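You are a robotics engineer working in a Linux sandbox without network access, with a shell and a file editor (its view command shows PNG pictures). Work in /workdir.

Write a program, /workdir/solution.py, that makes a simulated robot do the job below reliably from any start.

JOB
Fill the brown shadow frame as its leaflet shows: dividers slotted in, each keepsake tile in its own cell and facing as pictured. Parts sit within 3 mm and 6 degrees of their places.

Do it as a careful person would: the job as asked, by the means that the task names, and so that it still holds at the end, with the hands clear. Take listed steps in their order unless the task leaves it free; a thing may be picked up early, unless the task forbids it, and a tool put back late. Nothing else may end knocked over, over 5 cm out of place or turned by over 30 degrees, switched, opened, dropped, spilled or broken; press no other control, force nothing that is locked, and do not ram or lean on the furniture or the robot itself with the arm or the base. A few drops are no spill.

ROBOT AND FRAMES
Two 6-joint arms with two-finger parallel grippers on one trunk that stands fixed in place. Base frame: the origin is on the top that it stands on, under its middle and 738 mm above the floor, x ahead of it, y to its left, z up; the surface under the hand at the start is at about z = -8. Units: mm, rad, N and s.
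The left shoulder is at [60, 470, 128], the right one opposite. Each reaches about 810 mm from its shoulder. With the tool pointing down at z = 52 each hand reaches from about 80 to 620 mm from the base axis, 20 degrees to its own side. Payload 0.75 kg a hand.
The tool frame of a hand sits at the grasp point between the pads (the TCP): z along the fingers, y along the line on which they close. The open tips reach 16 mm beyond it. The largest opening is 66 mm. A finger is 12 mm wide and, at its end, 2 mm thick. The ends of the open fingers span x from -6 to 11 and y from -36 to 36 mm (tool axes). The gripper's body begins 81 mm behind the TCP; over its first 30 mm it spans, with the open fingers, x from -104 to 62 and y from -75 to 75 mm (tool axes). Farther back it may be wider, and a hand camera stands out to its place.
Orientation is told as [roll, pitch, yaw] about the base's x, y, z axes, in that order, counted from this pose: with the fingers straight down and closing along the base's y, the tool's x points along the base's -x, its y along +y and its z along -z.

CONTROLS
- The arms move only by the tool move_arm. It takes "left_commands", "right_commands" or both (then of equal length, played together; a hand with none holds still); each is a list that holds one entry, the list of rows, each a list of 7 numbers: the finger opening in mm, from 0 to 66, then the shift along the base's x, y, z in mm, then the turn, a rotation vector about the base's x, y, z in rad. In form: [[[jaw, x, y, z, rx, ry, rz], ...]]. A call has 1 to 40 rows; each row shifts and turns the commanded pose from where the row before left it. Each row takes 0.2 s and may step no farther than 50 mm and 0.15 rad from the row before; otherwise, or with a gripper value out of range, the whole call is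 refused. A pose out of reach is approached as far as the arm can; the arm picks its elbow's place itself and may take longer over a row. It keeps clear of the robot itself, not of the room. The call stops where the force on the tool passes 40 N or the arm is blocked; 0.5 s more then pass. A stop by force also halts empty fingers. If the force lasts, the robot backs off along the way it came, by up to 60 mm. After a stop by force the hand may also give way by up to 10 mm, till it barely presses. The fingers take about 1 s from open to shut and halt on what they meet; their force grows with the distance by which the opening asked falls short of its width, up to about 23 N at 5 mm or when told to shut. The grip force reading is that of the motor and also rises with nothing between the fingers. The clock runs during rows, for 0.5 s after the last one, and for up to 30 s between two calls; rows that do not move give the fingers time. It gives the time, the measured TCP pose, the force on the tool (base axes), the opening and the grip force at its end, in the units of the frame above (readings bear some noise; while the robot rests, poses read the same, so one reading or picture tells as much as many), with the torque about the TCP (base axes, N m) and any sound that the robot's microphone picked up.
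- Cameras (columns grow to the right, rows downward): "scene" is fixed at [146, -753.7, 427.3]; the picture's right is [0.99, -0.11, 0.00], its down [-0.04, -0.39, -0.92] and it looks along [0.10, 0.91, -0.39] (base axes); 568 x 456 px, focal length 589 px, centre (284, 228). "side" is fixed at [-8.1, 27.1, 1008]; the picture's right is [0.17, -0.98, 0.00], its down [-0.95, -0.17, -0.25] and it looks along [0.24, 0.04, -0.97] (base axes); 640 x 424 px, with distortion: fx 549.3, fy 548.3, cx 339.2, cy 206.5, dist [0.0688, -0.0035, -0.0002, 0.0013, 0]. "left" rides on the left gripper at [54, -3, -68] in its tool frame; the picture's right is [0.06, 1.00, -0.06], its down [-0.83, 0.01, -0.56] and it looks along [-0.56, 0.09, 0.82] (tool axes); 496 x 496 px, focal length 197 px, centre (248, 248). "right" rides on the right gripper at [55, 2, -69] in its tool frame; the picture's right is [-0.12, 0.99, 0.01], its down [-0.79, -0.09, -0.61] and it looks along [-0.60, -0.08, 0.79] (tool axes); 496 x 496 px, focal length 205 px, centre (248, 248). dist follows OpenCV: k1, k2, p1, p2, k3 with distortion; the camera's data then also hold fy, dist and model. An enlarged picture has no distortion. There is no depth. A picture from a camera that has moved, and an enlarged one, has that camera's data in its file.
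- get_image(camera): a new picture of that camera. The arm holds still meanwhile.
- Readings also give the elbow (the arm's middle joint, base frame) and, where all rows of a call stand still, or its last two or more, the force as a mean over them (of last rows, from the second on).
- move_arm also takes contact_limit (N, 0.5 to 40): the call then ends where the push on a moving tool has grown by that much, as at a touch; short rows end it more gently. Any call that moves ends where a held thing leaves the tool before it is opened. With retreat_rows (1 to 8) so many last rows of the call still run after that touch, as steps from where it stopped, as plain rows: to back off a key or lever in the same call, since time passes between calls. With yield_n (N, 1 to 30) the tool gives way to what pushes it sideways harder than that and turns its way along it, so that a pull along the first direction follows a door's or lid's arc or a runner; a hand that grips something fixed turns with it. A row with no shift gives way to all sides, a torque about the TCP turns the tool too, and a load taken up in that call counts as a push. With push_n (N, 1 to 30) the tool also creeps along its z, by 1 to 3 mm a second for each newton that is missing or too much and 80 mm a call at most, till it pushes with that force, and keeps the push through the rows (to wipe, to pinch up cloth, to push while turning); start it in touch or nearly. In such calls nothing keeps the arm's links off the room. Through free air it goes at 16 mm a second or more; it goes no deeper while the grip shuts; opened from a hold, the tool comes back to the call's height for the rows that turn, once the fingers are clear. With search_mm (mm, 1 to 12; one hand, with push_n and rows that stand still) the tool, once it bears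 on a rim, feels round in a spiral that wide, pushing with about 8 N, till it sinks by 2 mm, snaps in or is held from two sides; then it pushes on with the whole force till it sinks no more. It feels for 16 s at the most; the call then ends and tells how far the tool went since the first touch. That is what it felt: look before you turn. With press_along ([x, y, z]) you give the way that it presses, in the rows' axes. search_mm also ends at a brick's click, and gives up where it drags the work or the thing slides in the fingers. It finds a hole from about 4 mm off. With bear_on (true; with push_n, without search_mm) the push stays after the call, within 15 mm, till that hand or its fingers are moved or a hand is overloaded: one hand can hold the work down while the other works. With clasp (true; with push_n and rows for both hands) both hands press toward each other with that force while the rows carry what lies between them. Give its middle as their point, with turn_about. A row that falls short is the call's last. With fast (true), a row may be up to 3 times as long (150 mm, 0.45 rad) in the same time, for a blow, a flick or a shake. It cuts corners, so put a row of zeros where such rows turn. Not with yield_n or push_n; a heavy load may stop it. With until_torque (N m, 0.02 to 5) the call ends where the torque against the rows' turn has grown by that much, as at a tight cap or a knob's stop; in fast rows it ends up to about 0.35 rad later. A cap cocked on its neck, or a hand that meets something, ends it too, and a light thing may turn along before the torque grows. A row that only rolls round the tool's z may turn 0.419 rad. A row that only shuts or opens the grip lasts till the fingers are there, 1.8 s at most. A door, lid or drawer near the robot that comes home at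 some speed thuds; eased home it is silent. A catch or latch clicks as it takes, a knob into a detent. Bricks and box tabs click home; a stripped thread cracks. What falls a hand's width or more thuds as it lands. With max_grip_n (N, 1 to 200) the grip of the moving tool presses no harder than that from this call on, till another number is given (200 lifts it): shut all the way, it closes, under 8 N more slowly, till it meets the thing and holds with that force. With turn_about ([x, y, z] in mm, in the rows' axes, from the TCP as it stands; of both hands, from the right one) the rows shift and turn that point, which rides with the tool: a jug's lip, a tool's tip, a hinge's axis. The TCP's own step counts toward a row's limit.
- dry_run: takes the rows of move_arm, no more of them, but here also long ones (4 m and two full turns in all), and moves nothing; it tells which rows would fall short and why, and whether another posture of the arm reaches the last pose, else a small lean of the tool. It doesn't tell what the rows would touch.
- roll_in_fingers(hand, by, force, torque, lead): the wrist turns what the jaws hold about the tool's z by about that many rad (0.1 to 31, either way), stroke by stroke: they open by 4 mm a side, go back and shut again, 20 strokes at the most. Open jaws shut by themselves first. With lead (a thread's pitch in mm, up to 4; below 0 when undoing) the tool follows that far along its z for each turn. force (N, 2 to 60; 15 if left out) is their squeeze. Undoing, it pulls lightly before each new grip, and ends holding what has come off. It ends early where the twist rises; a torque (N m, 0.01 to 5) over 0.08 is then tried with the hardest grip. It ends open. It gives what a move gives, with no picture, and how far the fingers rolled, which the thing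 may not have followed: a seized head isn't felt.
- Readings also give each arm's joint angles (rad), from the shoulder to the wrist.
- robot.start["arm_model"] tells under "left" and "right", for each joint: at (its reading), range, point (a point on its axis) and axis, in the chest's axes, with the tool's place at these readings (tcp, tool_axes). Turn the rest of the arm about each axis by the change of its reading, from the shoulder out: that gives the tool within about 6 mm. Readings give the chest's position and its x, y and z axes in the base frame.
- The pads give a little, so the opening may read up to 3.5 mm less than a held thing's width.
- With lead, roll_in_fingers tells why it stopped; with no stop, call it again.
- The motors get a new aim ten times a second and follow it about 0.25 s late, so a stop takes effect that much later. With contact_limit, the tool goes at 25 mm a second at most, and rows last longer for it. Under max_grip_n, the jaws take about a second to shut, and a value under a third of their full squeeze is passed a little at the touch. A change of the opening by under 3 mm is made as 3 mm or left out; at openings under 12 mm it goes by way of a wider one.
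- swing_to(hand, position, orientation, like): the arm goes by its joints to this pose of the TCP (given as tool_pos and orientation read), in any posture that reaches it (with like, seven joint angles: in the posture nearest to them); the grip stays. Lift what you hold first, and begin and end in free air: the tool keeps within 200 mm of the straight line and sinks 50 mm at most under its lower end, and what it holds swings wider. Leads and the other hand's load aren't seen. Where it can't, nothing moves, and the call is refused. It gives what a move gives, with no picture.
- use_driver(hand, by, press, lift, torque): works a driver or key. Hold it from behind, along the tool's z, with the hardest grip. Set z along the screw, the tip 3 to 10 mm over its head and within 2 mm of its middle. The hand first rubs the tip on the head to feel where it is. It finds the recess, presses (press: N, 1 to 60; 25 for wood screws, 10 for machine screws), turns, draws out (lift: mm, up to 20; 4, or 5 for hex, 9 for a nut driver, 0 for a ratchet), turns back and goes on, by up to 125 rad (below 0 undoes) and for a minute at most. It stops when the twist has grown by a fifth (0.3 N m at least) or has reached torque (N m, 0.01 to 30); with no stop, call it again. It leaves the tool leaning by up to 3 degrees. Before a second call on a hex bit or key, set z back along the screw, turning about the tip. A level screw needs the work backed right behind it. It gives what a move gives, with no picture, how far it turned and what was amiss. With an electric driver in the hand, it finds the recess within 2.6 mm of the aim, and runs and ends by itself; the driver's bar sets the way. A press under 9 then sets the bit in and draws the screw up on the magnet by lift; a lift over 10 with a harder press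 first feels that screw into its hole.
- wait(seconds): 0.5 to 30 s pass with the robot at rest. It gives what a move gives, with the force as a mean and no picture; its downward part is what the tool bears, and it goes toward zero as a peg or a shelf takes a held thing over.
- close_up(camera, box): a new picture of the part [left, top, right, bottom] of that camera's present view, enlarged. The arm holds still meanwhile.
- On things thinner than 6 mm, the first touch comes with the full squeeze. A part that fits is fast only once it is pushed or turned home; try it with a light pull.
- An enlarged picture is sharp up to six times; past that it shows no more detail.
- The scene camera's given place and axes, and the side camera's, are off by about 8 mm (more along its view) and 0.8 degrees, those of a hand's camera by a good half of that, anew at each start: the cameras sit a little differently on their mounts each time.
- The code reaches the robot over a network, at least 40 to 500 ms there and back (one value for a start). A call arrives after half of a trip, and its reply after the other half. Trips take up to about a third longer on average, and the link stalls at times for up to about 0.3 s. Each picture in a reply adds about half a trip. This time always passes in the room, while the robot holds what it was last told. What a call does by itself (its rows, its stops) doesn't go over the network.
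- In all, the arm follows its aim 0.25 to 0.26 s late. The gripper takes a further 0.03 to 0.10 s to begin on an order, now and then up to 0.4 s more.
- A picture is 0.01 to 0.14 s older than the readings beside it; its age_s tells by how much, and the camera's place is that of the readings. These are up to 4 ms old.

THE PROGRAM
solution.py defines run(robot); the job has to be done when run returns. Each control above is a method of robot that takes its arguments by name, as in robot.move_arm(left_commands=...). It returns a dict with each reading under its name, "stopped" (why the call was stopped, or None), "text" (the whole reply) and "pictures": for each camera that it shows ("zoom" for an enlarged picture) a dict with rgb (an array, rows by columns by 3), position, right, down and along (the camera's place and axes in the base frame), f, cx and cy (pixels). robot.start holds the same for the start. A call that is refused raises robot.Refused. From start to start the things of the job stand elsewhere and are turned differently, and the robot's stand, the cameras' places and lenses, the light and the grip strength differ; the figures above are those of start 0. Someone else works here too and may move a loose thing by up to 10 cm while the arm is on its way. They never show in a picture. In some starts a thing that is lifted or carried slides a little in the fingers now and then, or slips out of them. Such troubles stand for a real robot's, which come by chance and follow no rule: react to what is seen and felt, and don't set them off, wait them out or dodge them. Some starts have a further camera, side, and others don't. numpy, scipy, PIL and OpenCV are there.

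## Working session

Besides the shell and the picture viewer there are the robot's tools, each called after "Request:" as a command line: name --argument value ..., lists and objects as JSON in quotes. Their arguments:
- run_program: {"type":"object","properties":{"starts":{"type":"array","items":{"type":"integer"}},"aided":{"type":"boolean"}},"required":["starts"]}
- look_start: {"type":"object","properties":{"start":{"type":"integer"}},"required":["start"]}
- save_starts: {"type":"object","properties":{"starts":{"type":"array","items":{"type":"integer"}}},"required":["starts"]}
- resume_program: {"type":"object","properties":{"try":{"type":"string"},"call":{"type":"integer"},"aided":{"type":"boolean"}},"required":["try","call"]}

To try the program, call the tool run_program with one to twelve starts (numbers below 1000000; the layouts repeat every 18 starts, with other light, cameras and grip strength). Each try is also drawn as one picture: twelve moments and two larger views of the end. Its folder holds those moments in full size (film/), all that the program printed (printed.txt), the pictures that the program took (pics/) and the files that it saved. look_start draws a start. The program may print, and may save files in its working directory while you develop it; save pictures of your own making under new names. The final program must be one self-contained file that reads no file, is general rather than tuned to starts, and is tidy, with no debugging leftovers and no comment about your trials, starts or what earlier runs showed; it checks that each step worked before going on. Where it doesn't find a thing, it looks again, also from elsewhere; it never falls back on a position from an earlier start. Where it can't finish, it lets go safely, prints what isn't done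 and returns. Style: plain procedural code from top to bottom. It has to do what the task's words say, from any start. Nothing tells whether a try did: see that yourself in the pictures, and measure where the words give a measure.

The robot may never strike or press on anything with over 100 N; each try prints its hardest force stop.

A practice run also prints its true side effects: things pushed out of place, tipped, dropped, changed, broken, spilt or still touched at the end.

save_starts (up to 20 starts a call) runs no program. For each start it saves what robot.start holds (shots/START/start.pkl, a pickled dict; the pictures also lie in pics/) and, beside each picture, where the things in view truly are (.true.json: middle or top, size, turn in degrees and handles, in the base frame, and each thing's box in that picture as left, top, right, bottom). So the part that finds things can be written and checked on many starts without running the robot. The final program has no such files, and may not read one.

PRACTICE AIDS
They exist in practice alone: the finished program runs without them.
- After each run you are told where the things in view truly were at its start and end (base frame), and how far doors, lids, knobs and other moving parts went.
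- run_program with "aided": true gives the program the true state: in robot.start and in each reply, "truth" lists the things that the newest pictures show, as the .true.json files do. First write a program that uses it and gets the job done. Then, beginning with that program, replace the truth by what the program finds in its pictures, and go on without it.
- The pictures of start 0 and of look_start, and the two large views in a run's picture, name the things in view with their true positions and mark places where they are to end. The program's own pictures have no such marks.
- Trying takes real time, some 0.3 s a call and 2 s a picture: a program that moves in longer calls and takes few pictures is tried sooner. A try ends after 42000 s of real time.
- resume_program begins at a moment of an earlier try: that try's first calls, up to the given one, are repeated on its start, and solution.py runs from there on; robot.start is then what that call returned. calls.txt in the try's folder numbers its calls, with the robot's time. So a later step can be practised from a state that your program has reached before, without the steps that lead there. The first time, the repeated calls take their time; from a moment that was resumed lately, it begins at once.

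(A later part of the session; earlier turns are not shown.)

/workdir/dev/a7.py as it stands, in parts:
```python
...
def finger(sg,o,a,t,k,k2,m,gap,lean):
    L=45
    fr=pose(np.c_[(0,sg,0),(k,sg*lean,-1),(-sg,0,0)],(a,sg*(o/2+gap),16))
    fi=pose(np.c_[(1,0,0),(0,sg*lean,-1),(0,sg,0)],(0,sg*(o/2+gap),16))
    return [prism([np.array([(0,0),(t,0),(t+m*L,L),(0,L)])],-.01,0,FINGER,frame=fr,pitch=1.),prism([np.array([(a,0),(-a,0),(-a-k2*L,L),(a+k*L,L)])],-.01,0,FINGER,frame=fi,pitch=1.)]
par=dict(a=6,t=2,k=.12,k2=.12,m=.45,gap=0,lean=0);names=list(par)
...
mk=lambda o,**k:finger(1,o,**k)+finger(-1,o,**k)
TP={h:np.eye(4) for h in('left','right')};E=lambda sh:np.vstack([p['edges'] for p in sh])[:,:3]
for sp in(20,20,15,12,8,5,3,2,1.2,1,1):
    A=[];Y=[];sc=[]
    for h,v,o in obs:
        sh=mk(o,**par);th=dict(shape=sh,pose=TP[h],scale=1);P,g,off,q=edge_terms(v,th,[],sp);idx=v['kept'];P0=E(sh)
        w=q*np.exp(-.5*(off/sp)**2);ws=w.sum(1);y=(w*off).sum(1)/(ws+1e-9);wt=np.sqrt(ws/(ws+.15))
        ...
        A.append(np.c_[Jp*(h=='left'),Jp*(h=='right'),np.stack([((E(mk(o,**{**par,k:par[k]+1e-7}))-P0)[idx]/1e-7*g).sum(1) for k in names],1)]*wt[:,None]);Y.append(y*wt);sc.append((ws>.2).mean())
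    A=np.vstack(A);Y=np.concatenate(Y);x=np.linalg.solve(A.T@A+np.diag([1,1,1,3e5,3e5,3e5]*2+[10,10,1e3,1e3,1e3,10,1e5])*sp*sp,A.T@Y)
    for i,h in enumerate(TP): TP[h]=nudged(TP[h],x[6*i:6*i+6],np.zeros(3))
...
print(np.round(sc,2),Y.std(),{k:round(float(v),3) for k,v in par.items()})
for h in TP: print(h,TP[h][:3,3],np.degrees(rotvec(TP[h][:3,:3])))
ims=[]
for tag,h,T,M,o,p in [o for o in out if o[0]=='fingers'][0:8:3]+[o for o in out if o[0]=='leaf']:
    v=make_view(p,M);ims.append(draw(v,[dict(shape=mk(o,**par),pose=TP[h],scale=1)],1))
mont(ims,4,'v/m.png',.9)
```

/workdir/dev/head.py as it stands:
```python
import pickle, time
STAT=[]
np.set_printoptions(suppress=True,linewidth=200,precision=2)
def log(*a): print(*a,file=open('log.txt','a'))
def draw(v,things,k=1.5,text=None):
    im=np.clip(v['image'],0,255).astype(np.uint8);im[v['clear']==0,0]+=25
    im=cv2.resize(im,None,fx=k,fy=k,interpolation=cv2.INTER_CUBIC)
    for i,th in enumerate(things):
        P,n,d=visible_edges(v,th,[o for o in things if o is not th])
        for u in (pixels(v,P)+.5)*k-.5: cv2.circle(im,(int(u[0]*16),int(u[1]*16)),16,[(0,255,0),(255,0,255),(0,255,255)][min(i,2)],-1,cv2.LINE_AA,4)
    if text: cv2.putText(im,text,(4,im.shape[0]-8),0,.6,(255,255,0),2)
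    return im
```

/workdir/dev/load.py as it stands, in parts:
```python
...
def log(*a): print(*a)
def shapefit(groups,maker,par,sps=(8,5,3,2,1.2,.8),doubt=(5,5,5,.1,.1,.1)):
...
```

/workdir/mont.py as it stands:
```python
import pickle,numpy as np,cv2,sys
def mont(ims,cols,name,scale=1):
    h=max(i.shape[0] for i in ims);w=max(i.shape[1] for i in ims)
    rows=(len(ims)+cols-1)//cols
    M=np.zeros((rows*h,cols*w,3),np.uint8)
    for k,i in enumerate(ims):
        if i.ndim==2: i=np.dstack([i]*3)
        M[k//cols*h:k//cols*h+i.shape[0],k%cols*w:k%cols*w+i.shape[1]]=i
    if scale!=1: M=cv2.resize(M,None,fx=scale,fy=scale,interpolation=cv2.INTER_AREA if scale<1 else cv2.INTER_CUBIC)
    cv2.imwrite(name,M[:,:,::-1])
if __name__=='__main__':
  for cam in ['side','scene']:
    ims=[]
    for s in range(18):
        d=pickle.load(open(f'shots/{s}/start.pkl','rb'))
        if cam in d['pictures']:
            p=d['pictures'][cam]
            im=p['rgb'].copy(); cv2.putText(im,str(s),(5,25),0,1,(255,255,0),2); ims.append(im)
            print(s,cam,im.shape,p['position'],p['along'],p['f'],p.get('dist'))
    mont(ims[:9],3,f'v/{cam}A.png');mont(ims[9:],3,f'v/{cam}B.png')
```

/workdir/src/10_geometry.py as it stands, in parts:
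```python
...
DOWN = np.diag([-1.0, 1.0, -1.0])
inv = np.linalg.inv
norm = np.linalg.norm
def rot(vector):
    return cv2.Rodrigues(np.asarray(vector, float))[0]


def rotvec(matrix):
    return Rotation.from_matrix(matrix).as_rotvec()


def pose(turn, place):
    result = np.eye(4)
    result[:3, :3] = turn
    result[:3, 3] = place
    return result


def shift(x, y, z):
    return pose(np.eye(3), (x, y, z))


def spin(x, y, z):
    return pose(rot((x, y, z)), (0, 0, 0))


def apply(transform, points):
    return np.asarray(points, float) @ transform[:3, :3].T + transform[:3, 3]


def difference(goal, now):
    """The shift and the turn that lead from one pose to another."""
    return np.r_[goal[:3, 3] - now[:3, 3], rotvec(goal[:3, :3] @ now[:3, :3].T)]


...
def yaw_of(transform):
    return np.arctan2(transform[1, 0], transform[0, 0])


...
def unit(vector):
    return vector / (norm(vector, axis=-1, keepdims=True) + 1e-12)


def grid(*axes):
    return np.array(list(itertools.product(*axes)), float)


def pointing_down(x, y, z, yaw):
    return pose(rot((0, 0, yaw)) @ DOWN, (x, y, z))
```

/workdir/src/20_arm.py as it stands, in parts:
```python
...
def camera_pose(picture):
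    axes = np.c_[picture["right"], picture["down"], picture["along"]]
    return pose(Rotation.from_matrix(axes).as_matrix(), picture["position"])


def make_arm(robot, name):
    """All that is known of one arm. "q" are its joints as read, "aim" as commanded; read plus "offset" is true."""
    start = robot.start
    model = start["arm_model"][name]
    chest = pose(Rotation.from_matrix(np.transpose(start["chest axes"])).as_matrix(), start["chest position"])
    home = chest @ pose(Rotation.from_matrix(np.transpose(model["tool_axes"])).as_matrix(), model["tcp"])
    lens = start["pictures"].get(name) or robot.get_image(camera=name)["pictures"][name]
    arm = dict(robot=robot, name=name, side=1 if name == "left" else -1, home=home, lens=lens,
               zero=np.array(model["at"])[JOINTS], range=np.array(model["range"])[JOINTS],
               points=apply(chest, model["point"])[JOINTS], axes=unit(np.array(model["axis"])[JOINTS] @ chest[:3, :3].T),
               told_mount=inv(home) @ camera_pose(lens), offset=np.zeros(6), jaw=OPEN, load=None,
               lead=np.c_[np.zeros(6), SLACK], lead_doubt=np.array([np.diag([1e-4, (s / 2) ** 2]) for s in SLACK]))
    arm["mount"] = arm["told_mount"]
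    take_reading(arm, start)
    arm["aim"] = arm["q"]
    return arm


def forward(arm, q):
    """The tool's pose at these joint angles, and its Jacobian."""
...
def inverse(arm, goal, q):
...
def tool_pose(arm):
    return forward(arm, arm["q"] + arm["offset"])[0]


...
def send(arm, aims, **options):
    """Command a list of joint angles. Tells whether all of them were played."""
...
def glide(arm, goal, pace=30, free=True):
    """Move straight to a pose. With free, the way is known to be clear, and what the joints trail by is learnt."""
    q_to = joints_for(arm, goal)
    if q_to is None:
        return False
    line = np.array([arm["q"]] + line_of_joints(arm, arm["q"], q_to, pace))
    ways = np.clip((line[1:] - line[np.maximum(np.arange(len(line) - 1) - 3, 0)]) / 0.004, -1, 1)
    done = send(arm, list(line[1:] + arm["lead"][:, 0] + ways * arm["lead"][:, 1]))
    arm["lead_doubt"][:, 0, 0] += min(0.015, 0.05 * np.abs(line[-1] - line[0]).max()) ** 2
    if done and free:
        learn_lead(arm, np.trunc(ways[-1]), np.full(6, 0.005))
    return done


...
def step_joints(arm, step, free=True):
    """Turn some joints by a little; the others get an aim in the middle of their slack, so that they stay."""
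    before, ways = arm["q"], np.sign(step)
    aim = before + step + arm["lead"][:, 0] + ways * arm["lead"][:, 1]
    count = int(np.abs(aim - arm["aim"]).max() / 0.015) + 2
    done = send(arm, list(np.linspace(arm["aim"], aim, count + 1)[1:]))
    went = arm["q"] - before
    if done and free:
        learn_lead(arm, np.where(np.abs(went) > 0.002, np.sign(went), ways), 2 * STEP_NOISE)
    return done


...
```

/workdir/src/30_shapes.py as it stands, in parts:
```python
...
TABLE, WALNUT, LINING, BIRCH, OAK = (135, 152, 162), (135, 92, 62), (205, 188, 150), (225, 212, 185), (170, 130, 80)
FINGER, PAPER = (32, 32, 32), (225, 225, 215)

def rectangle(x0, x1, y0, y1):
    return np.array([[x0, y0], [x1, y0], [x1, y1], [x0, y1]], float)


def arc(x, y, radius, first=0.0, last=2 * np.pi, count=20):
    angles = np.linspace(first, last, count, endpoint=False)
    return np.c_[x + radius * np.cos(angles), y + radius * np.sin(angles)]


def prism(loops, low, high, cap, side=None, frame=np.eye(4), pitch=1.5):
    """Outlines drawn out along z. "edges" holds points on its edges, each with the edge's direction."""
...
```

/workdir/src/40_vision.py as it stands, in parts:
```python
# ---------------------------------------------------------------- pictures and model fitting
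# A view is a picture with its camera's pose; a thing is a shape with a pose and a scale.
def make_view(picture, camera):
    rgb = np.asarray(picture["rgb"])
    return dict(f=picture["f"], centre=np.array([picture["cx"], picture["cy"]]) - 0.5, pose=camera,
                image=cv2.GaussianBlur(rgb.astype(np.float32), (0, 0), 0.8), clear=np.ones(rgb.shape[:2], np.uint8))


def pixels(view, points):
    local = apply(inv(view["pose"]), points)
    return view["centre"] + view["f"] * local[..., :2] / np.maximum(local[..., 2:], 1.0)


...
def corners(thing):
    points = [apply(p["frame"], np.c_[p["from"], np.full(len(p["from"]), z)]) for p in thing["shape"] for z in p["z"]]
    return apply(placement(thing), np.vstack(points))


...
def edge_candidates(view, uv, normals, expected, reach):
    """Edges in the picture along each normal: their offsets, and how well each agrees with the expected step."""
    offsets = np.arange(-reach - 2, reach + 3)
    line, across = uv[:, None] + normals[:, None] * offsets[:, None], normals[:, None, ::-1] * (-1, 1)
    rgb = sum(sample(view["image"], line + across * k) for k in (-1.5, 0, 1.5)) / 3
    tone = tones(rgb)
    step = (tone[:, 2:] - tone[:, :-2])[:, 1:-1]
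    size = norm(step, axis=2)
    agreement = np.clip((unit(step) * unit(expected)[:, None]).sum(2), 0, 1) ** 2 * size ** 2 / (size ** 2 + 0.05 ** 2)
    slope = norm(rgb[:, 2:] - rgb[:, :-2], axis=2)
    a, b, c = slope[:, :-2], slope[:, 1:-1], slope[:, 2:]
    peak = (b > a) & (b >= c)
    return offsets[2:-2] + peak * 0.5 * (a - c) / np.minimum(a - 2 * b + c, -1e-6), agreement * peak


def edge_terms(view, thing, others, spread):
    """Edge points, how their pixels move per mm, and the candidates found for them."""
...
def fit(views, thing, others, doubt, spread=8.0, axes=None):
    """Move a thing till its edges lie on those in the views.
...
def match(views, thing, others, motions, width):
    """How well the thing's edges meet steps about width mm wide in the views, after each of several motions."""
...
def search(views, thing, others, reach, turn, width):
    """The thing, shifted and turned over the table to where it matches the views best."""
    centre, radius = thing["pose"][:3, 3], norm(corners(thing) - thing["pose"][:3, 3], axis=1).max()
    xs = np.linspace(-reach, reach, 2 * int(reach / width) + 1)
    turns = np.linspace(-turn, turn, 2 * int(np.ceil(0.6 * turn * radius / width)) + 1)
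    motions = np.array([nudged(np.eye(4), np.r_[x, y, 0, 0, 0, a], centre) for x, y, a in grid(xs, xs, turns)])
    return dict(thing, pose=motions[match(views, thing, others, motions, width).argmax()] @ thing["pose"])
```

View /workdir/v/m.png

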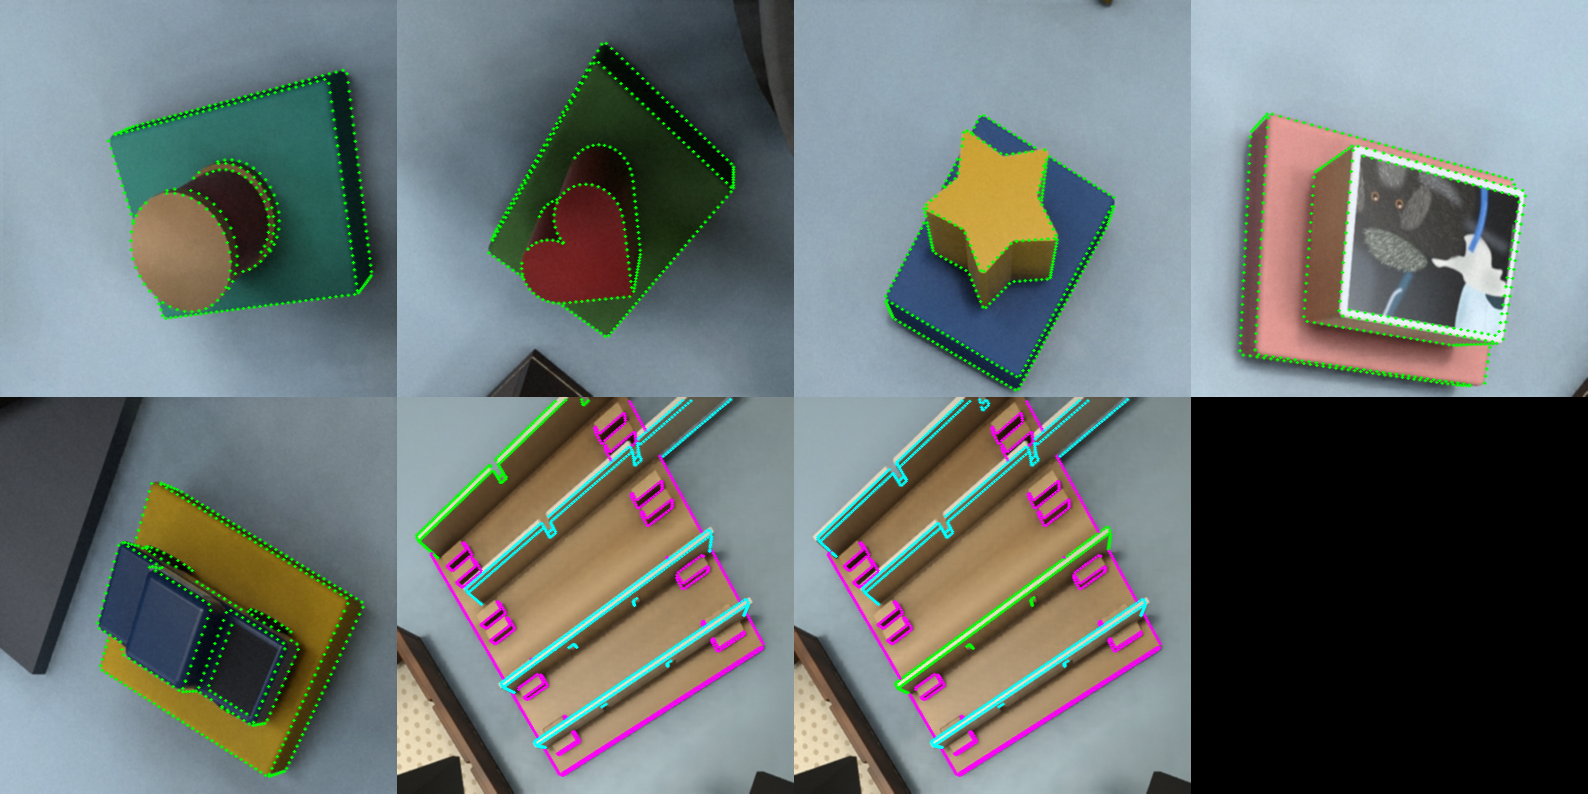

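```bash
cd /workdir; python3 - <<'E'
import re
s=open('src/40_vision.py').read()
s=s.replace("image=cv2.GaussianBlur(rgb.astype(np.float32), (0, 0), 0.8), clear","image=np.sqrt(cv2.GaussianBlur(rgb ** 2, (0, 0), 0.8)), clear").replace('rgb = np.asarray(picture["rgb"])','rgb = np.asarray(picture["rgb"], np.float32)')
s=s.replace("slope = norm(rgb[:, 2:] - rgb[:, :-2], axis=2)","slope = norm(rgb[:, 2:] ** 2 - rgb[:, :-2] ** 2, axis=2)")
open('src/40_vision.py','w').write(s)
s=open('dev/a7.py').read()
s=s.replace("P,g,off,q=edge_terms(v,th,[],sp);idx","t=edge_terms(v,th,[],sp)\n        if not t: print('none',h,o,sp);continue\n        P,g,off,q=t;idx")
open('dev/a7.py','w').write(s)
E
python3 dev/a7.py | tail -8
cat > dev/a8.py <<'E'
exec(open('/workdir/dev/load.py').read())
def frame_shape(L=92,W=74,H=26.48,t=7.65,gd=2.82,gw=2.19,gx=28.53,gy=22.53,fl=5.32):
    l,w=L-t,W-t
    half=[(-l,-w)]+[p for x in(-gx,gx) for p in((x-gw,-w),(x-gw,-w-gd),(x+gw,-w-gd),(x+gw,-w))]+[(l,-w)]+[p for y in(-gy,gy) for p in((l,y-gw),(l+gd,y-gw),(l+gd,y+gw),(l,y+gw))]
    inner=np.vstack([half,-np.array(half)])
    return [prism([rectangle(-L,L,-W,W),inner],0,H,WALNUT),prism([inner],fl-0.1,fl,LINING)]
for run in ['runs/005_start1','runs/005_start17']:
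    st,lg=pickle.load(open(run+'/log.pkl','rb'));T0,s,out=pickle.load(open(run+'/fit.pkl','rb'))
    for h in('left','right'):
        obs=[([make_view(l[3],o[0])],dict(pose=T0,scale=s),[]) for l,o in zip(lg,out) if l[0]==h and o[1]>.9][:12]
        shapefit(obs,frame_shape,dict(W=74.01,H=27.01,t=8.01,gd=3.01,gw=2.01,gx=28.51,gy=22.51,fl=5.01),sps=(2,1.5,1,1))
E
python3 dev/a8.py
```

```text
none left 44.9 1
none right 65.9 1
none left 65.9 1
none left 44.9 1
none right 65.9 1
[0.23 0.34 0.71 0.   0.92 0.63 0.18 0.07 0.   0.03 0.   0.02 0.03] 0.5539191093046227 {'a': 7.103, 't': 1.102, 'k': 0.101, 'k2': 0.221, 'm': 0.552, 'gap': -0.01, 'lean': -0.002}
left [ 3.09 -0.8  -2.6 ] [-0.07 -0.43  0.2 ]
right [-0.4   0.29 -0.03] [ 0.23  0.5  -0.23]
[1.   0.99 0.93 0.99 0.96 0.98 0.79 0.99 0.99 0.92 0.99 0.99] {'W': 74.01, 'H': 27.22, 't': 7.62, 'gd': 2.86, 'gw': 2.25, 'gx': 28.52, 'gy': 22.55, 'fl': 5.63}
[0.99 0.93 0.98 1.   1.   0.98 1.   0.99 0.99 0.94 0.97 0.98] {'W': 73.94, 'H': 26.68, 't': 7.64, 'gd': 2.82, 'gw': 2.19, 'gx': 28.57, 'gy': 22.52, 'fl': 5.37}
[0.94 0.98 0.98 0.99 0.98 0.93 0.98 0.92 0.97 0.99 0.92 0.96] {'W': 74.11, 'H': 27.41, 't': 7.6, 'gd': 2.78, 'gw': 2.23, 'gx': 28.51, 'gy': 22.56, 'fl': 5.44}
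[0.96 0.94 0.9  0.95 0.93 0.96 0.93 0.95 0.93 0.92 0.94 0.94] {'W': 74.16, 'H': 26.68, 't': 7.72, 'gd': 2.82, 'gw': 2.19, 'gx': 28.52, 'gy': 22.56, 'fl': 5.27}
```

```bash
cd /workdir; python3 - <<'E'
s=open('src/40_vision.py').read()
s=s.replace("np.sqrt(cv2.GaussianBlur(rgb ** 2, (0, 0), 0.8))","cv2.GaussianBlur(rgb, (0, 0), 0.8)")
s=s.replace("slope = norm(rgb[:, 2:] ** 2 - rgb[:, :-2] ** 2, axis=2)","slope = norm(rgb[:, 2:] - rgb[:, :-2], axis=2)")
open('src/40_vision.py','w').write(s)
s=open('dev/a7.py').read()
s=s[:s.index('for sp in')]+"mont([draw(v,[dict(shape=mk(o,**par),pose=TP[h],scale=1)],.7) for h,v,o in obs[0:2]+obs[6:10]],6,'v/m.png',.8)"
exec(s)
E
```

```text
(no output)
```

View /workdir/v/m.png

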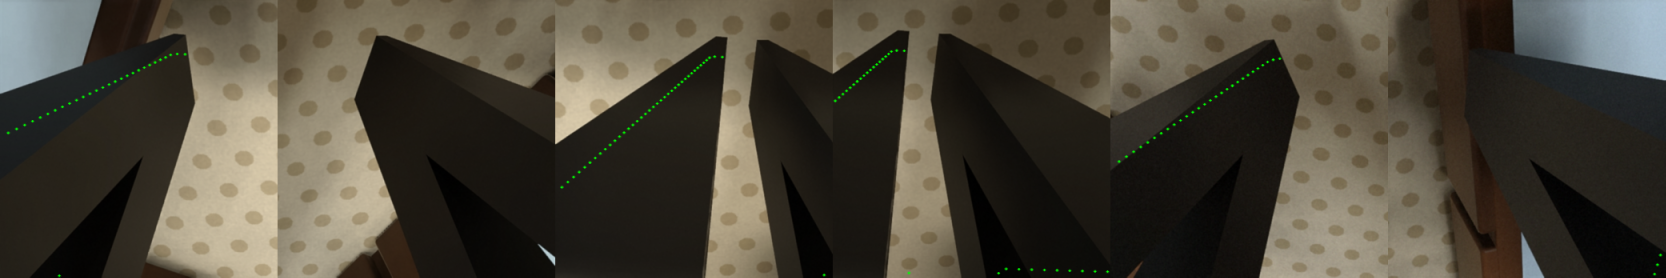

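```bash
cd /workdir; python3 - <<'E'
s=open('dev/a7.py').read()
s=s.replace('-.01,0,FINGER','-1e-5,0,(22,28,32)').replace('m=.45','m=.58')
s=s.replace("for sp in(20,","for h in TP:\n    mo=np.array([shift(*x) for x in grid(*[np.arange(-6,6.1,1)]*3)]);TP[h]=mo[sum(match([v],dict(shape=mk(o,**par),pose=np.eye(4),scale=1),[],mo,.8) for hh,v,o in obs if hh==h).argmax()];print(TP[h][:3,3])\nfor sp in(")
open('dev/a7.py','w').write(s)
E
python3 dev/a7.py | tail
```

```text
[ 3.  0. -1.]
[ 4.  0. -3.]
[0.58 0.4  0.71 0.54 0.33 0.74 0.28 0.35 0.5  0.16 0.65 0.63 0.58 0.64 0.52 0.44] 0.6466080036397559 {'a': 5.067, 't': 1.373, 'k': 0.105, 'k2': 0.27, 'm': 0.564, 'gap': -0.018, 'lean': 0.067}
left [ 3.69 -0.2   0.26] [-0.17 -0.02 -0.28]
right [ 3.59 -0.26  0.08] [-0.19  0.35  0.52]
```

```bash
cd /workdir; python3 - <<'E'
s=open('dev/a7.py').read()
s=s.replace('for sp in(20,20,15,12,8,5,3,2,','for sp in(20,20,20,20,15,15,15,12,12,8,8,8,5,5,3,3,2,2,').replace('1e3,10,1e5])*sp*sp','1e3,10,1e3])*sp')
s=s.replace("mont(ims,4,'v/m.png',.9)","mont(ims+[draw(v,[dict(shape=mk(o,**par),pose=TP[h],scale=1)],1) for h,v,o in obs[0:2]+obs[6:7]+obs[12:13]],4,'v/m.png',.8)")
open('dev/a7.py','w').write(s)
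E
python3 dev/a7.py | tail
```

```text
[ 3.  0. -1.]
[ 4.  0. -3.]
[0.58 0.53 0.83 0.77 0.62 0.81 0.42 0.46 0.71 0.23 0.7  0.65 0.72 0.75 0.69 0.64] 0.650156768255322 {'a': 5.071, 't': 1.42, 'k': 0.112, 'k2': 0.319, 'm': 0.535, 'gap': -0.042, 'lean': 0.087}
left [ 3.68 -0.21  0.2 ] [-0.22  0.02 -0.37]
right [ 3.55 -0.25  0.04] [-0.22  0.56  0.71]
```

View /workdir/v/m.png

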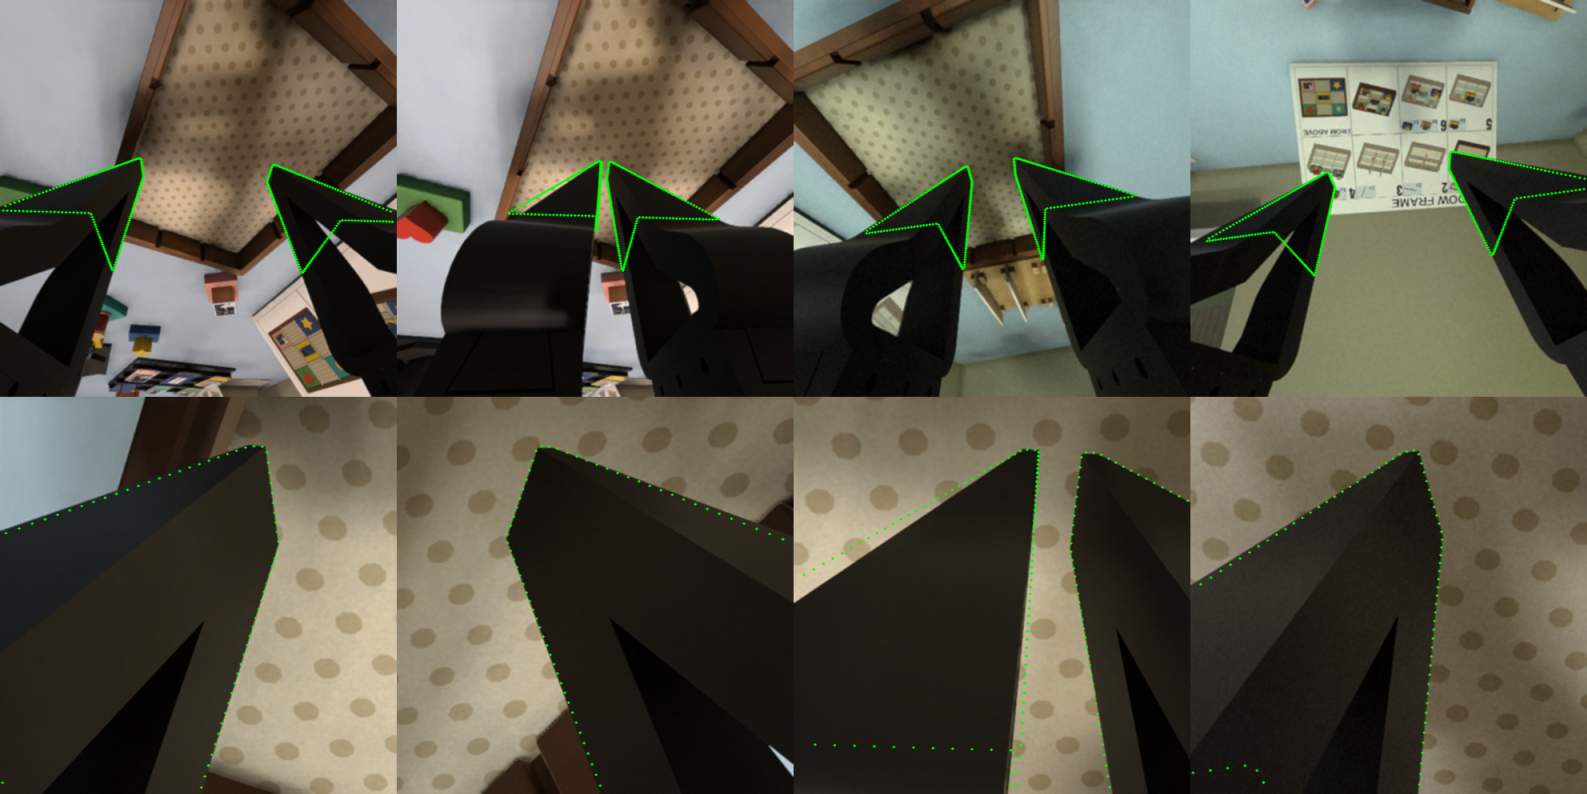

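```bash
cd /workdir; sed -i 's/par=dict(a=6,t=2,k=.12,k2=.12,m=.58,gap=0,lean=0)/par=dict(a=5.07,t=1.5,k=.22,k2=.25,m=.36,gap=0,lean=0.09)/; s/    L=45/    L=30/' dev/a7.py; python3 dev/a7.py | tail -3
```

```text
[0.57 0.71 0.66 0.73 0.69 0.71 0.82 0.81 0.72 0.38 0.72 0.56 0.69 0.63 0.68 0.71] 0.4571624974047029 {'a': 4.989, 't': 1.679, 'k': 0.178, 'k2': 0.383, 'm': 0.34, 'gap': -0.107, 'lean': 0.102}
left [ 4.06 -0.17 -0.06] [-0.1  -1.02 -0.21]
right [ 4.02 -0.17 -0.18] [ 0.02 -1.12  0.89]
```

```bash
cd /workdir; cat >> src/30_shapes.py <<'E'


FILM = 1e-5
ON_EDGE = spin(np.pi / 2, 0, 0)
HALF_TURN = spin(0, 0, np.pi)
RIM, FLOOR, GROOVE_X, GROOVE_Y = 26.6, 5.1, 28.5, 22.5
HALF_LENGTH, DIVIDER_HEIGHT, STAND_HEIGHT = {"long": 86.4, "short": 68.4}, 21.9, 8.0
BASE_HEIGHT = 12.0
BASE_COLOURS = {"spool": (55, 135, 120), "heart": (70, 120, 50), "truck": (185, 145, 30), "star": (42, 68, 118),
                "photo": (200, 130, 125)}
TILE_HEIGHTS = {"spool": 41.0, "heart": 34.0, "truck": 35.5, "star": 34.0, "photo": 34.0}


def frame_shape():
    x, y, steps = 84.2, 66.2, ((-2.2, 0), (-2.2, 2.8), (2.2, 2.8), (2.2, 0))
    half = [(-x, -y)] + [(g + a, -y - b) for g in (-GROOVE_X, GROOVE_X) for a, b in steps]
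    half += [(x, -y)] + [(x + b, g + a) for g in (-GROOVE_Y, GROOVE_Y) for a, b in steps]
    inside = np.vstack([half, np.negative(half)])
    return [prism([rectangle(-91.85, 91.85, -73.87, 73.87), inside], 0, RIM, WALNUT, pitch=2.0),
            prism([inside], FLOOR, FLOOR + FILM, LINING, pitch=2.0)]


def divider_shape(kind):
    """A long divider is notched from above, a short one from below."""
    end, notch, top = HALF_LENGTH[kind], GROOVE_X if kind == "long" else GROOVE_Y, DIVIDER_HEIGHT
    steps = ((2.1, top), (2.1, top / 2), (-2.1, top / 2), (-2.1, top))
    outline = np.array([(-end, top), (-end, 0), (end, 0), (end, top)] + [(g + a, z) for g in (notch, -notch) for a, z in steps])
    return [prism([outline if kind == "long" else outline * (1, -1) + (0, top)], -1.5, 1.5, BIRCH, frame=ON_EDGE)]


def stand_shape():
    blocks = [rectangle(x - 8, x + 8, y + k - 3.3, y + k + 3.3) for x, y, k in grid((-55, 55), (-60, -20, 20, 60), (-5.5, 5.5))]
    return [prism([rectangle(-70, 70, -80, 80)], 0, STAND_HEIGHT, OAK), prism(blocks, STAND_HEIGHT, 16, OAK, pitch=5.0)]


def tile_shape(kind):
    low, top = BASE_HEIGHT, TILE_HEIGHTS[kind]
    shape = [prism([rectangle(-26.2, 26.2, -20.2, 20.2)], 0, low, BASE_COLOURS[kind])]
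    if kind == "spool":
        shape += [prism([arc(0, 0, 11)], z, z + 3.2, (200, 160, 120)) for z in (low, top - 3.2)]
        shape += [prism([arc(0, 0, 9.9)], low + 3.2, top - 3.2, (140, 45, 50))]
    elif kind == "heart":
        lobe = arc(7.5, 5.8, 7.85, -0.8, 3.0, 11)
        shape += [prism([np.vstack([(0, -12.4), lobe, (0, 7.3), lobe[::-1] * (-1, 1)])], low, top, (185, 60, 60))]
    elif kind == "star":
        points = arc(0, 0, 1, 0.5 * np.pi, 2.5 * np.pi, 10) * np.array([16.4, 9.75] * 5)[:, None]
        shape += [prism([points - (0, 1.45)], low, top, (205, 165, 60))]
    elif kind == "photo":
        shape += [prism([rectangle(-16.85, 16.85, -12.85, 12.85)], low, top, (215, 215, 210), (190, 145, 105)),
                  prism([rectangle(-15.7, 15.7, -11.7, 11.7)], top, top + FILM, (80, 80, 80))]
    else:
        shape += [prism([rectangle(-21.8, 21.8, -8.65, 8.65)], 17, 26.6, (50, 65, 100)),
                  prism([rectangle(-9.7, 6.8, -8.65, 8.65)], 26.6, top, (50, 65, 100)),
                  prism([rectangle(8.9, 20.4, -7.2, 7.2)], 26.6, 26.6 + FILM, (40, 40, 42)),
                  prism([arc(x, low + 5.9, 5.9, count=10) for x in (-13.6, 13.6)], -9.6, 9.6, (30, 30, 30), frame=ON_EDGE)]
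    return shape


PAD_X, TIP_Z = 3.7, 16.0


def finger_points(opening, side, back):
    """A finger's inner front, outer front and inner rear corner, so far back from its tip, in the tool's frame."""
    inner, front = opening / 2 - 0.1 + 0.1 * back, PAD_X + 5 + 0.195 * back
    return np.array([(front, side * inner, TIP_Z - back), (front, side * (inner + 1.7 + 0.34 * back), TIP_Z - back),
                     (PAD_X - 5 - 0.365 * back, side * inner, TIP_Z - back)])


def fingers_shape(opening):
    shape = []
    for side, other in itertools.product((-1, 1), (1, 2)):
        tip, root = finger_points(opening, side, 0), finger_points(opening, side, 30)
        u, v = unit(tip[other] - tip[0]), unit(root[0] - tip[0])
        face = pose(np.c_[u, v, np.cross(u, v)], tip[0])
        outline = apply(inv(face), [tip[0], tip[other], root[other], root[0]])[:, :2]
        shape.append(prism([outline], 0, FILM, FINGER, frame=face, pitch=1.0))
    return shape


SHAPES = {"frame": frame_shape(), "stand": stand_shape(), **{kind: divider_shape(kind) for kind in HALF_LENGTH},
          **{kind: tile_shape(kind) for kind in BASE_COLOURS}}


def make_thing(kind, where, scale):
    return dict(kind=kind, shape=SHAPES[kind], pose=where, scale=scale)
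E
sed -i 's/FINGER, PAPER = (32, 32, 32)/FINGER, PAPER = (22, 28, 32)/' src/30_shapes.py
cat >> src/40_vision.py <<'E'


def locate(views, thing, others, doubt, reach, turn, axes=None):
    """Fit a thing from where it is expected and from the best place nearby; the better fit counts."""
    width = max(0.7, reach / 9)
    spread = np.clip(1.5 * width * views[0]["f"] / norm(thing["pose"][:3, 3] - views[0]["pose"][:3, 3]), 3, 14)
    fits = [fit(views, search(views, thing, others, reach, turn, width), others, doubt, spread, axes)]
    if fits[0]["score"] < 0.93:
        fits.append(fit(views, thing, others, doubt, max(spread, 6), axes))
        fits.append(fit(views, search(views, fits[0], others, 6, 0.02, 1.0), others, doubt, 5, axes))
    return max(fits, key=lambda found: found["score"])


def look(arm, points=None, margin=12):
    """A picture from the arm's camera, enlarged round the given points, with the fingers marked as not clear."""
    lens = arm["lens"]
    size = np.array(lens["rgb"].shape[1::-1])
    middle, half = size / 2, size / 2
    if points is not None:
        whole = dict(f=lens["f"], centre=np.array([lens["cx"], lens["cy"]]), pose=tool_pose(arm) @ arm["mount"])
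        uv = np.clip(pixels(whole, points), 0, size)
        half = size * np.clip(((np.ptp(uv, axis=0) / 2 + margin) / size).max(), 1 / 12, 0.5)
        middle = np.clip((uv.min(0) + uv.max(0)) / 2, half, size - half)
    box = np.r_[middle - half, middle + half].round().astype(int).tolist()
    picture = arm["robot"].close_up(camera=arm["name"], box=box)["pictures"]["zoom"]
    arm["q"] = inverse(arm, camera_pose(picture) @ inv(arm["told_mount"]), arm["q"])
    view = dict(make_view(picture, tool_pose(arm) @ arm["mount"]), q=arm["q"], arm=arm["name"])
    for side in (-1, 1):
        blade = np.vstack([finger_points(arm["opening"], side, back) for back in (0, 75)])
        knuckle = grid((-25, 19), side * (arm["opening"] / 2 + np.array([8, 150])), (-60, -29))
        for block in (blade, knuckle):
            hull = cv2.convexHull(pixels(view, apply(tool_pose(arm), block)).astype(np.int32))
            cv2.fillConvexPoly(view["clear"], hull, 0)
            cv2.polylines(view["clear"], [hull], True, 0, int(view["f"] / 60) + 6)
    keep_view(view, picture)  # DEV
    return view


def facing(arm, eye, target, yaw):
    """The tool pose that puts the camera at eye and has the target in the clear part of its picture."""
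    turn = rot((0, 0, yaw)) @ DOWN
    now, wanted = turn @ unit(np.array([-0.13, 0, 1])), unit(np.subtract(target, eye))
    turn = rot(unit(np.cross(now, wanted)) * np.arccos(np.clip(now @ wanted, -1, 1))) @ turn
    return pose(turn, eye - turn @ arm["mount"][:3, 3])
E
cat >> dev/head.py <<'E'
NV=[0]
def keep_view(view,picture):
    import os
    os.makedirs('views',exist_ok=True);NV[0]+=1;view['n']=NV[0]
    pickle.dump(dict(view,image=cv2.imencode('.jpg',picture['rgb'],[cv2.IMWRITE_JPEG_QUALITY,97,cv2.IMWRITE_JPEG_SAMPLING_FACTOR,cv2.IMWRITE_JPEG_SAMPLING_FACTOR_444])[1],clear=cv2.imencode('.png',view['clear'])[1]),open(f'views/{NV[0]:03d}.pkl','wb'))
def load_view(run,n):
    v=pickle.load(open(f'{run}/views/{n:03d}.pkl','rb'))
    v['image']=cv2.GaussianBlur(cv2.imdecode(v['image'],1).astype(np.float32),(0,0),.8);v['clear']=cv2.imdecode(v['clear'],0);return v
E
cat > src/50_calib.py <<'E'
# ---------------------------------------------------------------- calibration


def solve_calibration(arms, sightings, fingers, frame):
    """Joint offsets, camera mounts, and the frame's pose and scale that explain the sightings. Gives their misses too."""
    def unpack(x):
        mounts = [pose(rot(x[k + 9:k + 12]), x[k + 6:k + 9]) for k in (0, 12)]
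        return ({name: (x[12 * k:12 * k + 6], arms[name]["told_mount"] @ mounts[k]) for k, name in enumerate(arms)},
                pose(rot((0, 0, x[27])), x[24:27]), x[28])

    def misses(x):
        guess, where, scale = unpack(x)
        rows = []
        for name, q, seen in sightings:
            camera = forward(arms[name], q + guess[name][0])[0] @ guess[name][1]
            rows.append(difference(camera @ pose(seen[:3, :3], seen[:3, 3] * scale), where) / np.repeat((0.6, 0.003), 3))
        for name, seen in fingers.items():
            rows.append(difference(guess[name][1] @ seen, shift(0, 0, TIP_Z)) / (0.15, 0.1, 0.15, 0.01, 0.03, 0.01))
        return np.r_[np.ravel(rows), (x - usual) / doubt]

    doubt = np.r_[np.tile(np.r_[0.025, 0.015, 0.015, 0.06, 0.04, 0.02, 6, 6, 6, 0.01, 0.01, 0.01], 2), 99, 99, 8, 1, 0.07]
    usual = np.r_[np.zeros(24), frame["pose"][:2, 3], -5, yaw_of(frame["pose"]), 1]
    x = least_squares(misses, usual, x_scale=doubt, max_nfev=6).x
    result = least_squares(misses, x, x_scale=doubt, loss="soft_l1", f_scale=2.5, max_nfev=12)
    guess, where, scale = unpack(result.x)
    for name, arm in arms.items():
        arm["offset"], arm["mount"] = guess[name]
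    return make_thing("frame", where, scale), norm(result.fun[:6 * len(sightings)].reshape(-1, 6), axis=1)


def sight_fingers(arm):
    """Where the middle of the fingertips lies in the camera's frame, or None."""
    tool = tool_pose(arm)
    view = look(arm, apply(tool, [finger_points(arm["opening"], side, 0)[0] for side in (-1, 1)]), 35)
    view = dict(view, pose=arm["mount"], clear=np.ones_like(view["clear"]))
    model = dict(shape=fingers_shape(arm["opening"]), pose=np.eye(4), scale=1.0)
    motions = np.array([shift(*step) for step in grid(*[np.arange(-8.0, 9.0)] * 3)])
    model["pose"] = motions[match([view], model, [], motions, 0.9).argmax()]
    model = fit([view], model, [], (3, 3, 3, 0.01, 0.003, 0.01), 5)
    log("fingers", view["n"], model["score"], model["pose"][:3, 3], rotvec(model["pose"][:3, :3]) * 57)  # DEV
    return inv(arm["mount"]) @ model["pose"] @ shift(0, 0, TIP_Z) if model["score"] > 0.45 else None


def park(arm):
    return glide(arm, pointing_down(240, 370 * arm["side"], 280, 0))


CALIBRATION_EYES = [(200, 150, 380, -0.3), (170, 40, 330, 0.6), (180, 270, 290, 0.5), (270, 250, 250, -0.8),
                    (190, 230, 340, -2.0), (250, 80, 300, -2.1), (220, 60, 220, -1.2), (150, 130, 230, -0.3)]


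def calibrate(arms, frame):
    """Look at the frame from several places with each hand. Gives the frame as measured, or None if that failed."""
    sightings, fingers = [], {}
    for name, arm in arms.items():
        for x, y, z, yaw in CALIBRATION_EYES:
            eye = np.array([min(x, frame["pose"][0, 3] + 30), y * arm["side"], z])
            if not glide(arm, facing(arm, eye, frame["pose"][:3, 3], yaw * arm["side"])):
                continue
            known = sum(seen[0] == name for seen in sightings) >= 3
            view = look(arm, corners(frame), 12 if known else 40)
            found = locate([view], frame, [], np.repeat((20, 0.08), 3), *((10, 0.03) if known else (45, 0.15)))
            log("cal", name, view["n"], round(found["score"], 2), found["count"], difference(found["pose"], frame["pose"]))  # DEV
            if found["score"] > 0.8:
                seen = inv(view["pose"]) @ found["pose"]
                sightings.append((name, view["q"], pose(seen[:3, :3], seen[:3, 3] / frame["scale"])))
                frame = solve_calibration(arms, sightings, fingers, frame)[0]
        glide(arm, pointing_down(150, 200 * arm["side"], 170, 0))
        seen = sight_fingers(arm)
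        if seen is not None:
            fingers[name] = seen
        park(arm)
    frame, misses = solve_calibration(arms, sightings, fingers, frame)
    log("calibrated", misses, frame["pose"][:3, 3], np.degrees(yaw_of(frame["pose"])), frame["scale"] * 184, [np.degrees(a["offset"]) for a in arms.values()])  # DEV
    good = [seen[0] for seen, miss in zip(sightings, misses) if miss < 6]
    return frame if all(good.count(name) >= 5 for name in arms) else None
E
python3 - <<'E'
s=open('/workdir/src/20_arm.py').read()
s=s.replace('''    done = send(arm, list(line[1:] + arm["lead"][:, 0] + ways * arm["lead"][:, 1]))
''','''    aims = list(line[1:] + arm["lead"][:, 0] + ways * arm["lead"][:, 1])
    done = send(arm, aims + aims[-1:] * 2)
''')
s=s.replace('''    went = arm["q"] - before
''','''    went = arm["q"] - before
    STEPS.append((arm["name"], before, step, aim, arm["q"], arm["lead"].copy()))  # DEV
''')
open('/workdir/src/20_arm.py','w').write(s)
E
echo "STEPS=[]" >> dev/head.py
cat > build.py <<'E'
import glob,sys,re
mode=sys.argv[1];out=[]
for f in sorted(glob.glob('/workdir/src/*.py')):
    s=open(f).read()
    if mode=='final': s=''.join(l for l in s.splitlines(True) if not l.rstrip().endswith('# DEV'))
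    out.append(s.strip('\n')+'\n')
    if '10_' in f and mode!='final': out.append(open('/workdir/dev/head.py').read())
if mode not in('final','dev'): out.append(open(mode).read())
s='\n\n'.join(out);compile(s,'solution.py','exec');open('/workdir/solution.py','w').write(s)
E
cat > dev/t_survey.py <<'E'
def run(robot):
    arms={n:make_arm(robot,n) for n in('left','right')}
    F=[t for t in robot.start['truth'] if t['name']=='shadow frame'][0];V=[]
    for a in arms.values(): park(a)
    for a in arms.values():
        for ex,tx in((200,240),(130,50),(270,430)):
            print(glide(a,facing(a,np.array([ex,190.*a['side'],385]),(tx,200*a['side'],0),0)),end=' ')
            for y in(-1,1): V.append(look(a,apply(tool_pose(a)@a['mount'],[(0,-1,1),(y*1.3,-.1,1)]),10)['n'])
            if tx>400: V.append(look(a)['n'])
        park(a)
    fr=calibrate(arms,make_thing('frame',pose(rot((0,0,np.radians(F['yaw']))),F['centre'][:2]+[-5]),1.))
    a=arms['right'];glide(a,facing(a,np.array([190,-20,360.]),(480,90,100),.2));V.append(look(a)['n'])
    Lf=[t for t in robot.start['truth'] if t['name']=='frame leaflet'][0];k=Lf['size'][0]/403
    T=pose(rot((0,0,np.radians(Lf['yaw']))),Lf['centre']);c=apply(T,np.array([143,-47,-62])*k)
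    glide(a,facing(a,np.array([min(c[0]-210,250),c[1]-30,300.]),c,.2));V.append(look(a,c+grid((-40,40),(-50,50),(-30,30)))['n'])
    print('\n',open('log.txt').read().split('calibrated')[-1],F['size'],F['foot_top_z'])
    pickle.dump(({n:{k:v for k,v in a.items() if k!='robot'} for n,a in arms.items()},fr,V,robot.start['truth']),open('log.pkl','wb'))
E
sed -i 's/\[(0,-1,1),(y\*1.3,-.1,1)\]/[(0,-130,100),(y*130,-10,100)]/' dev/t_survey.py
python3 build.py dev/t_survey.py
```

```text
(no output)
```

Request:
run_program --starts '[36,37,38]' --aided true

```text
start 36: the program ran to its end; ended at 131 s after 66 calls; force stops 0; side effects: none; picture: runs/009_start36/film.png
truly, at the start (base frame, mm): shadow frame middle [232.0, -112.0, 6.0], turned 130.0 degrees; long divider middle [255.0, 340.0, 11.0], turned -110.0 degrees; short divider middle [314.0, 314.0, 11.0], turned 73.0 degrees; long divider middle [295.0, 316.0, 11.0], turned -114.0 degrees; short divider middle [353.0, 302.0, 11.0], turned 73.0 degrees; toy truck tile middle [160.0, 180.0, 10.0], turned 142.0 degrees; thread spool tile middle [314.0, 130.0, 13.0], turned 77.0 degrees; heart tile middle [429.0, -220.0, 9.0], turned -64.0 degrees; star tile middle [345.0, 40.0, 9.0], turned 77.0 degrees; photo block tile middle [304.0, -237.0, 9.0], turned 66.0 degrees; divider stand middle [295.0, 320.0, 0.0], turned -107.0 degrees; frame leaflet middle [553.0, 166.0, 120.0], turned -75.0 degrees
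truly, at the end (base frame, mm): shadow frame middle [232.0, -112.0, 6.0], turned 130.0 degrees; long divider middle [255.0, 340.0, 11.0], turned -110.0 degrees; short divider middle [314.0, 314.0, 11.0], turned 73.0 degrees; long divider middle [295.0, 316.0, 11.0], turned -114.0 degrees; short divider middle [353.0, 302.0, 11.0], turned 73.0 degrees; toy truck tile middle [160.0, 180.0, 10.0], turned 142.0 degrees; thread spool tile middle [314.0, 130.0, 13.0], turned 77.0 degrees; heart tile middle [429.0, -220.0, 9.0], turned -64.0 degrees; star tile middle [345.0, 40.0, 9.0], turned 77.0 degrees; photo block tile middle [304.0, -237.0, 9.0], turned 66.0 degrees; divider stand middle [295.0, 320.0, 0.0], turned -107.0 degrees; frame leaflet middle [553.0, 166.0, 120.0], turned -75.0 degrees
True True True True True True 
  [0.55 1.24 0.52 0.84 1.18 1.37 0.99 1.4  1.76 2.97 1.56 1.28 2.7  1.38 0.89 2.03] [ 232.21 -115.5    -8.23] 128.94980738279688 185.15356200311382 [array([ 0.89,  0.27, -0.39, -0.75, -1.72, -0.42]), array([ 0.38,  0.51, -0.32, -2.97,  1.12, -1.45])]
 [184.0, 148.0, 27.0] [-8.0, 19.0]

start 37: the program ran to its end; ended at 129 s after 66 calls; force stops 0; side effects: none; picture: runs/009_start37/film.png
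truly, at the start (base frame, mm): shadow frame middle [194.0, 36.0, 14.0], turned 14.0 degrees; long divider middle [177.0, 243.0, 19.0], turned -57.0 degrees; short divider middle [250.0, 290.0, 20.0], turned 123.0 degrees; long divider middle [213.0, 266.0, 19.0], turned -57.0 degrees; short divider middle [286.0, 313.0, 20.0], turned 136.0 degrees; toy truck tile middle [322.0, -186.0, 18.0], turned 9.0 degrees; thread spool tile middle [354.0, -294.0, 21.0], turned 73.0 degrees; heart tile middle [247.0, -330.0, 17.0], turned -117.0 degrees; star tile middle [411.0, -23.0, 17.0], turned -47.0 degrees; photo block tile middle [504.0, -176.0, 17.0], turned -15.0 degrees; divider stand middle [231.0, 278.0, 8.0], turned -57.0 degrees; frame leaflet middle [547.0, 76.0, 123.0], turned -77.0 degrees
truly, at the end (base frame, mm): shadow frame middle [194.0, 36.0, 14.0], turned 14.0 degrees; long divider middle [177.0, 243.0, 19.0], turned -57.0 degrees; short divider middle [250.0, 290.0, 20.0], turned 123.0 degrees; long divider middle [213.0, 266.0, 19.0], turned -57.0 degrees; short divider middle [286.0, 313.0, 20.0], turned 136.0 degrees; toy truck tile middle [322.0, -186.0, 18.0], turned 9.0 degrees; thread spool tile middle [354.0, -294.0, 21.0], turned 73.0 degrees; heart tile middle [247.0, -330.0, 17.0], turned -117.0 degrees; star tile middle [411.0, -23.0, 17.0], turned -47.0 degrees; photo block tile middle [504.0, -176.0, 17.0], turned -15.0 degrees; divider stand middle [231.0, 278.0, 8.0], turned -57.0 degrees; frame leaflet middle [547.0, 76.0, 123.0], turned -77.0 degrees
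True True True True True True 
  [2.24 1.47 1.38 1.24 1.06 2.16 1.43 0.97 1.1  2.19 1.95 1.88 1.23 1.18 0.83 0.68] [192.23  32.9   -1.15] 14.46693457299395 199.66450090905244 [array([-0.59, -0.29, -0.23,  2.82,  0.04,  0.47]), array([ 1.46,  0.5 , -0.08, -4.94,  0.32, -0.36])]
 [199.0, 160.0, 29.0] [-1.0, 28.0]

start 38: the program ran to its end; ended at 133 s after 65 calls; force stops 0; side effects: none; picture: runs/009_start38/film.png
truly, at the start (base frame, mm): shadow frame middle [329.0, 18.0, 7.0], turned -87.0 degrees; long divider middle [143.0, 287.0, 13.0], turned -85.0 degrees; short divider middle [238.0, 283.0, 13.0], turned 115.0 degrees; long divider middle [203.0, 270.0, 13.0], turned -89.0 degrees; short divider middle [278.0, 288.0, 13.0], turned 97.0 degrees; toy truck tile middle [160.0, 17.0, 12.0], turned -121.0 degrees; thread spool tile middle [221.0, -190.0, 15.0], turned 18.0 degrees; heart tile middle [470.0, -302.0, 11.0], turned 97.0 degrees; star tile middle [359.0, -381.0, 11.0], turned 41.0 degrees; photo block tile middle [434.0, -169.0, 11.0], turned -161.0 degrees; frame leaflet middle [554.0, 118.0, 123.0], turned -76.0 degrees; divider stand middle [218.0, 281.0, 2.0], turned -83.0 degrees; pink album page middle [287.0, -511.0, 14.0], turned -104.0 degrees
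truly, at the end (base frame, mm): shadow frame middle [329.0, 18.0, 7.0], turned -87.0 degrees; long divider middle [143.0, 287.0, 13.0], turned -85.0 degrees; short divider middle [238.0, 283.0, 13.0], turned 115.0 degrees; long divider middle [203.0, 270.0, 13.0], turned -89.0 degrees; short divider middle [278.0, 288.0, 13.0], turned 97.0 degrees; toy truck tile middle [160.0, 17.0, 12.0], turned -121.0 degrees; thread spool tile middle [221.0, -190.0, 15.0], turned 18.0 degrees; heart tile middle [470.0, -302.0, 11.0], turned 97.0 degrees; star tile middle [359.0, -381.0, 11.0], turned 41.0 degrees; photo block tile middle [434.0, -169.0, 11.0], turned -161.0 degrees; divider stand middle [218.0, 281.0, 2.0], turned -83.0 degrees; frame leaflet middle [554.0, 118.0, 123.0], turned -76.0 degrees
True True True True True True The left arm stopped: stopped in row 12 (left hand): the arm was blocked; the commanded pose is now the measured one

  [1.38 0.59 1.02 0.34 1.95 0.88 0.84 1.28 1.06 0.77 0.62 0.81 1.04 0.96 1.29] [329.54  19.97  -6.32] -86.44902992079784 187.08355115245553 [array([-0.12,  0.44, -0.56, -0.64,  1.41,  0.4 ]), array([ 0.53,  0.44, -0.47, -1.11, -0.23, -2.66])]
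 [187.0, 150.0, 27.0] [-6.0, 21.0]
```

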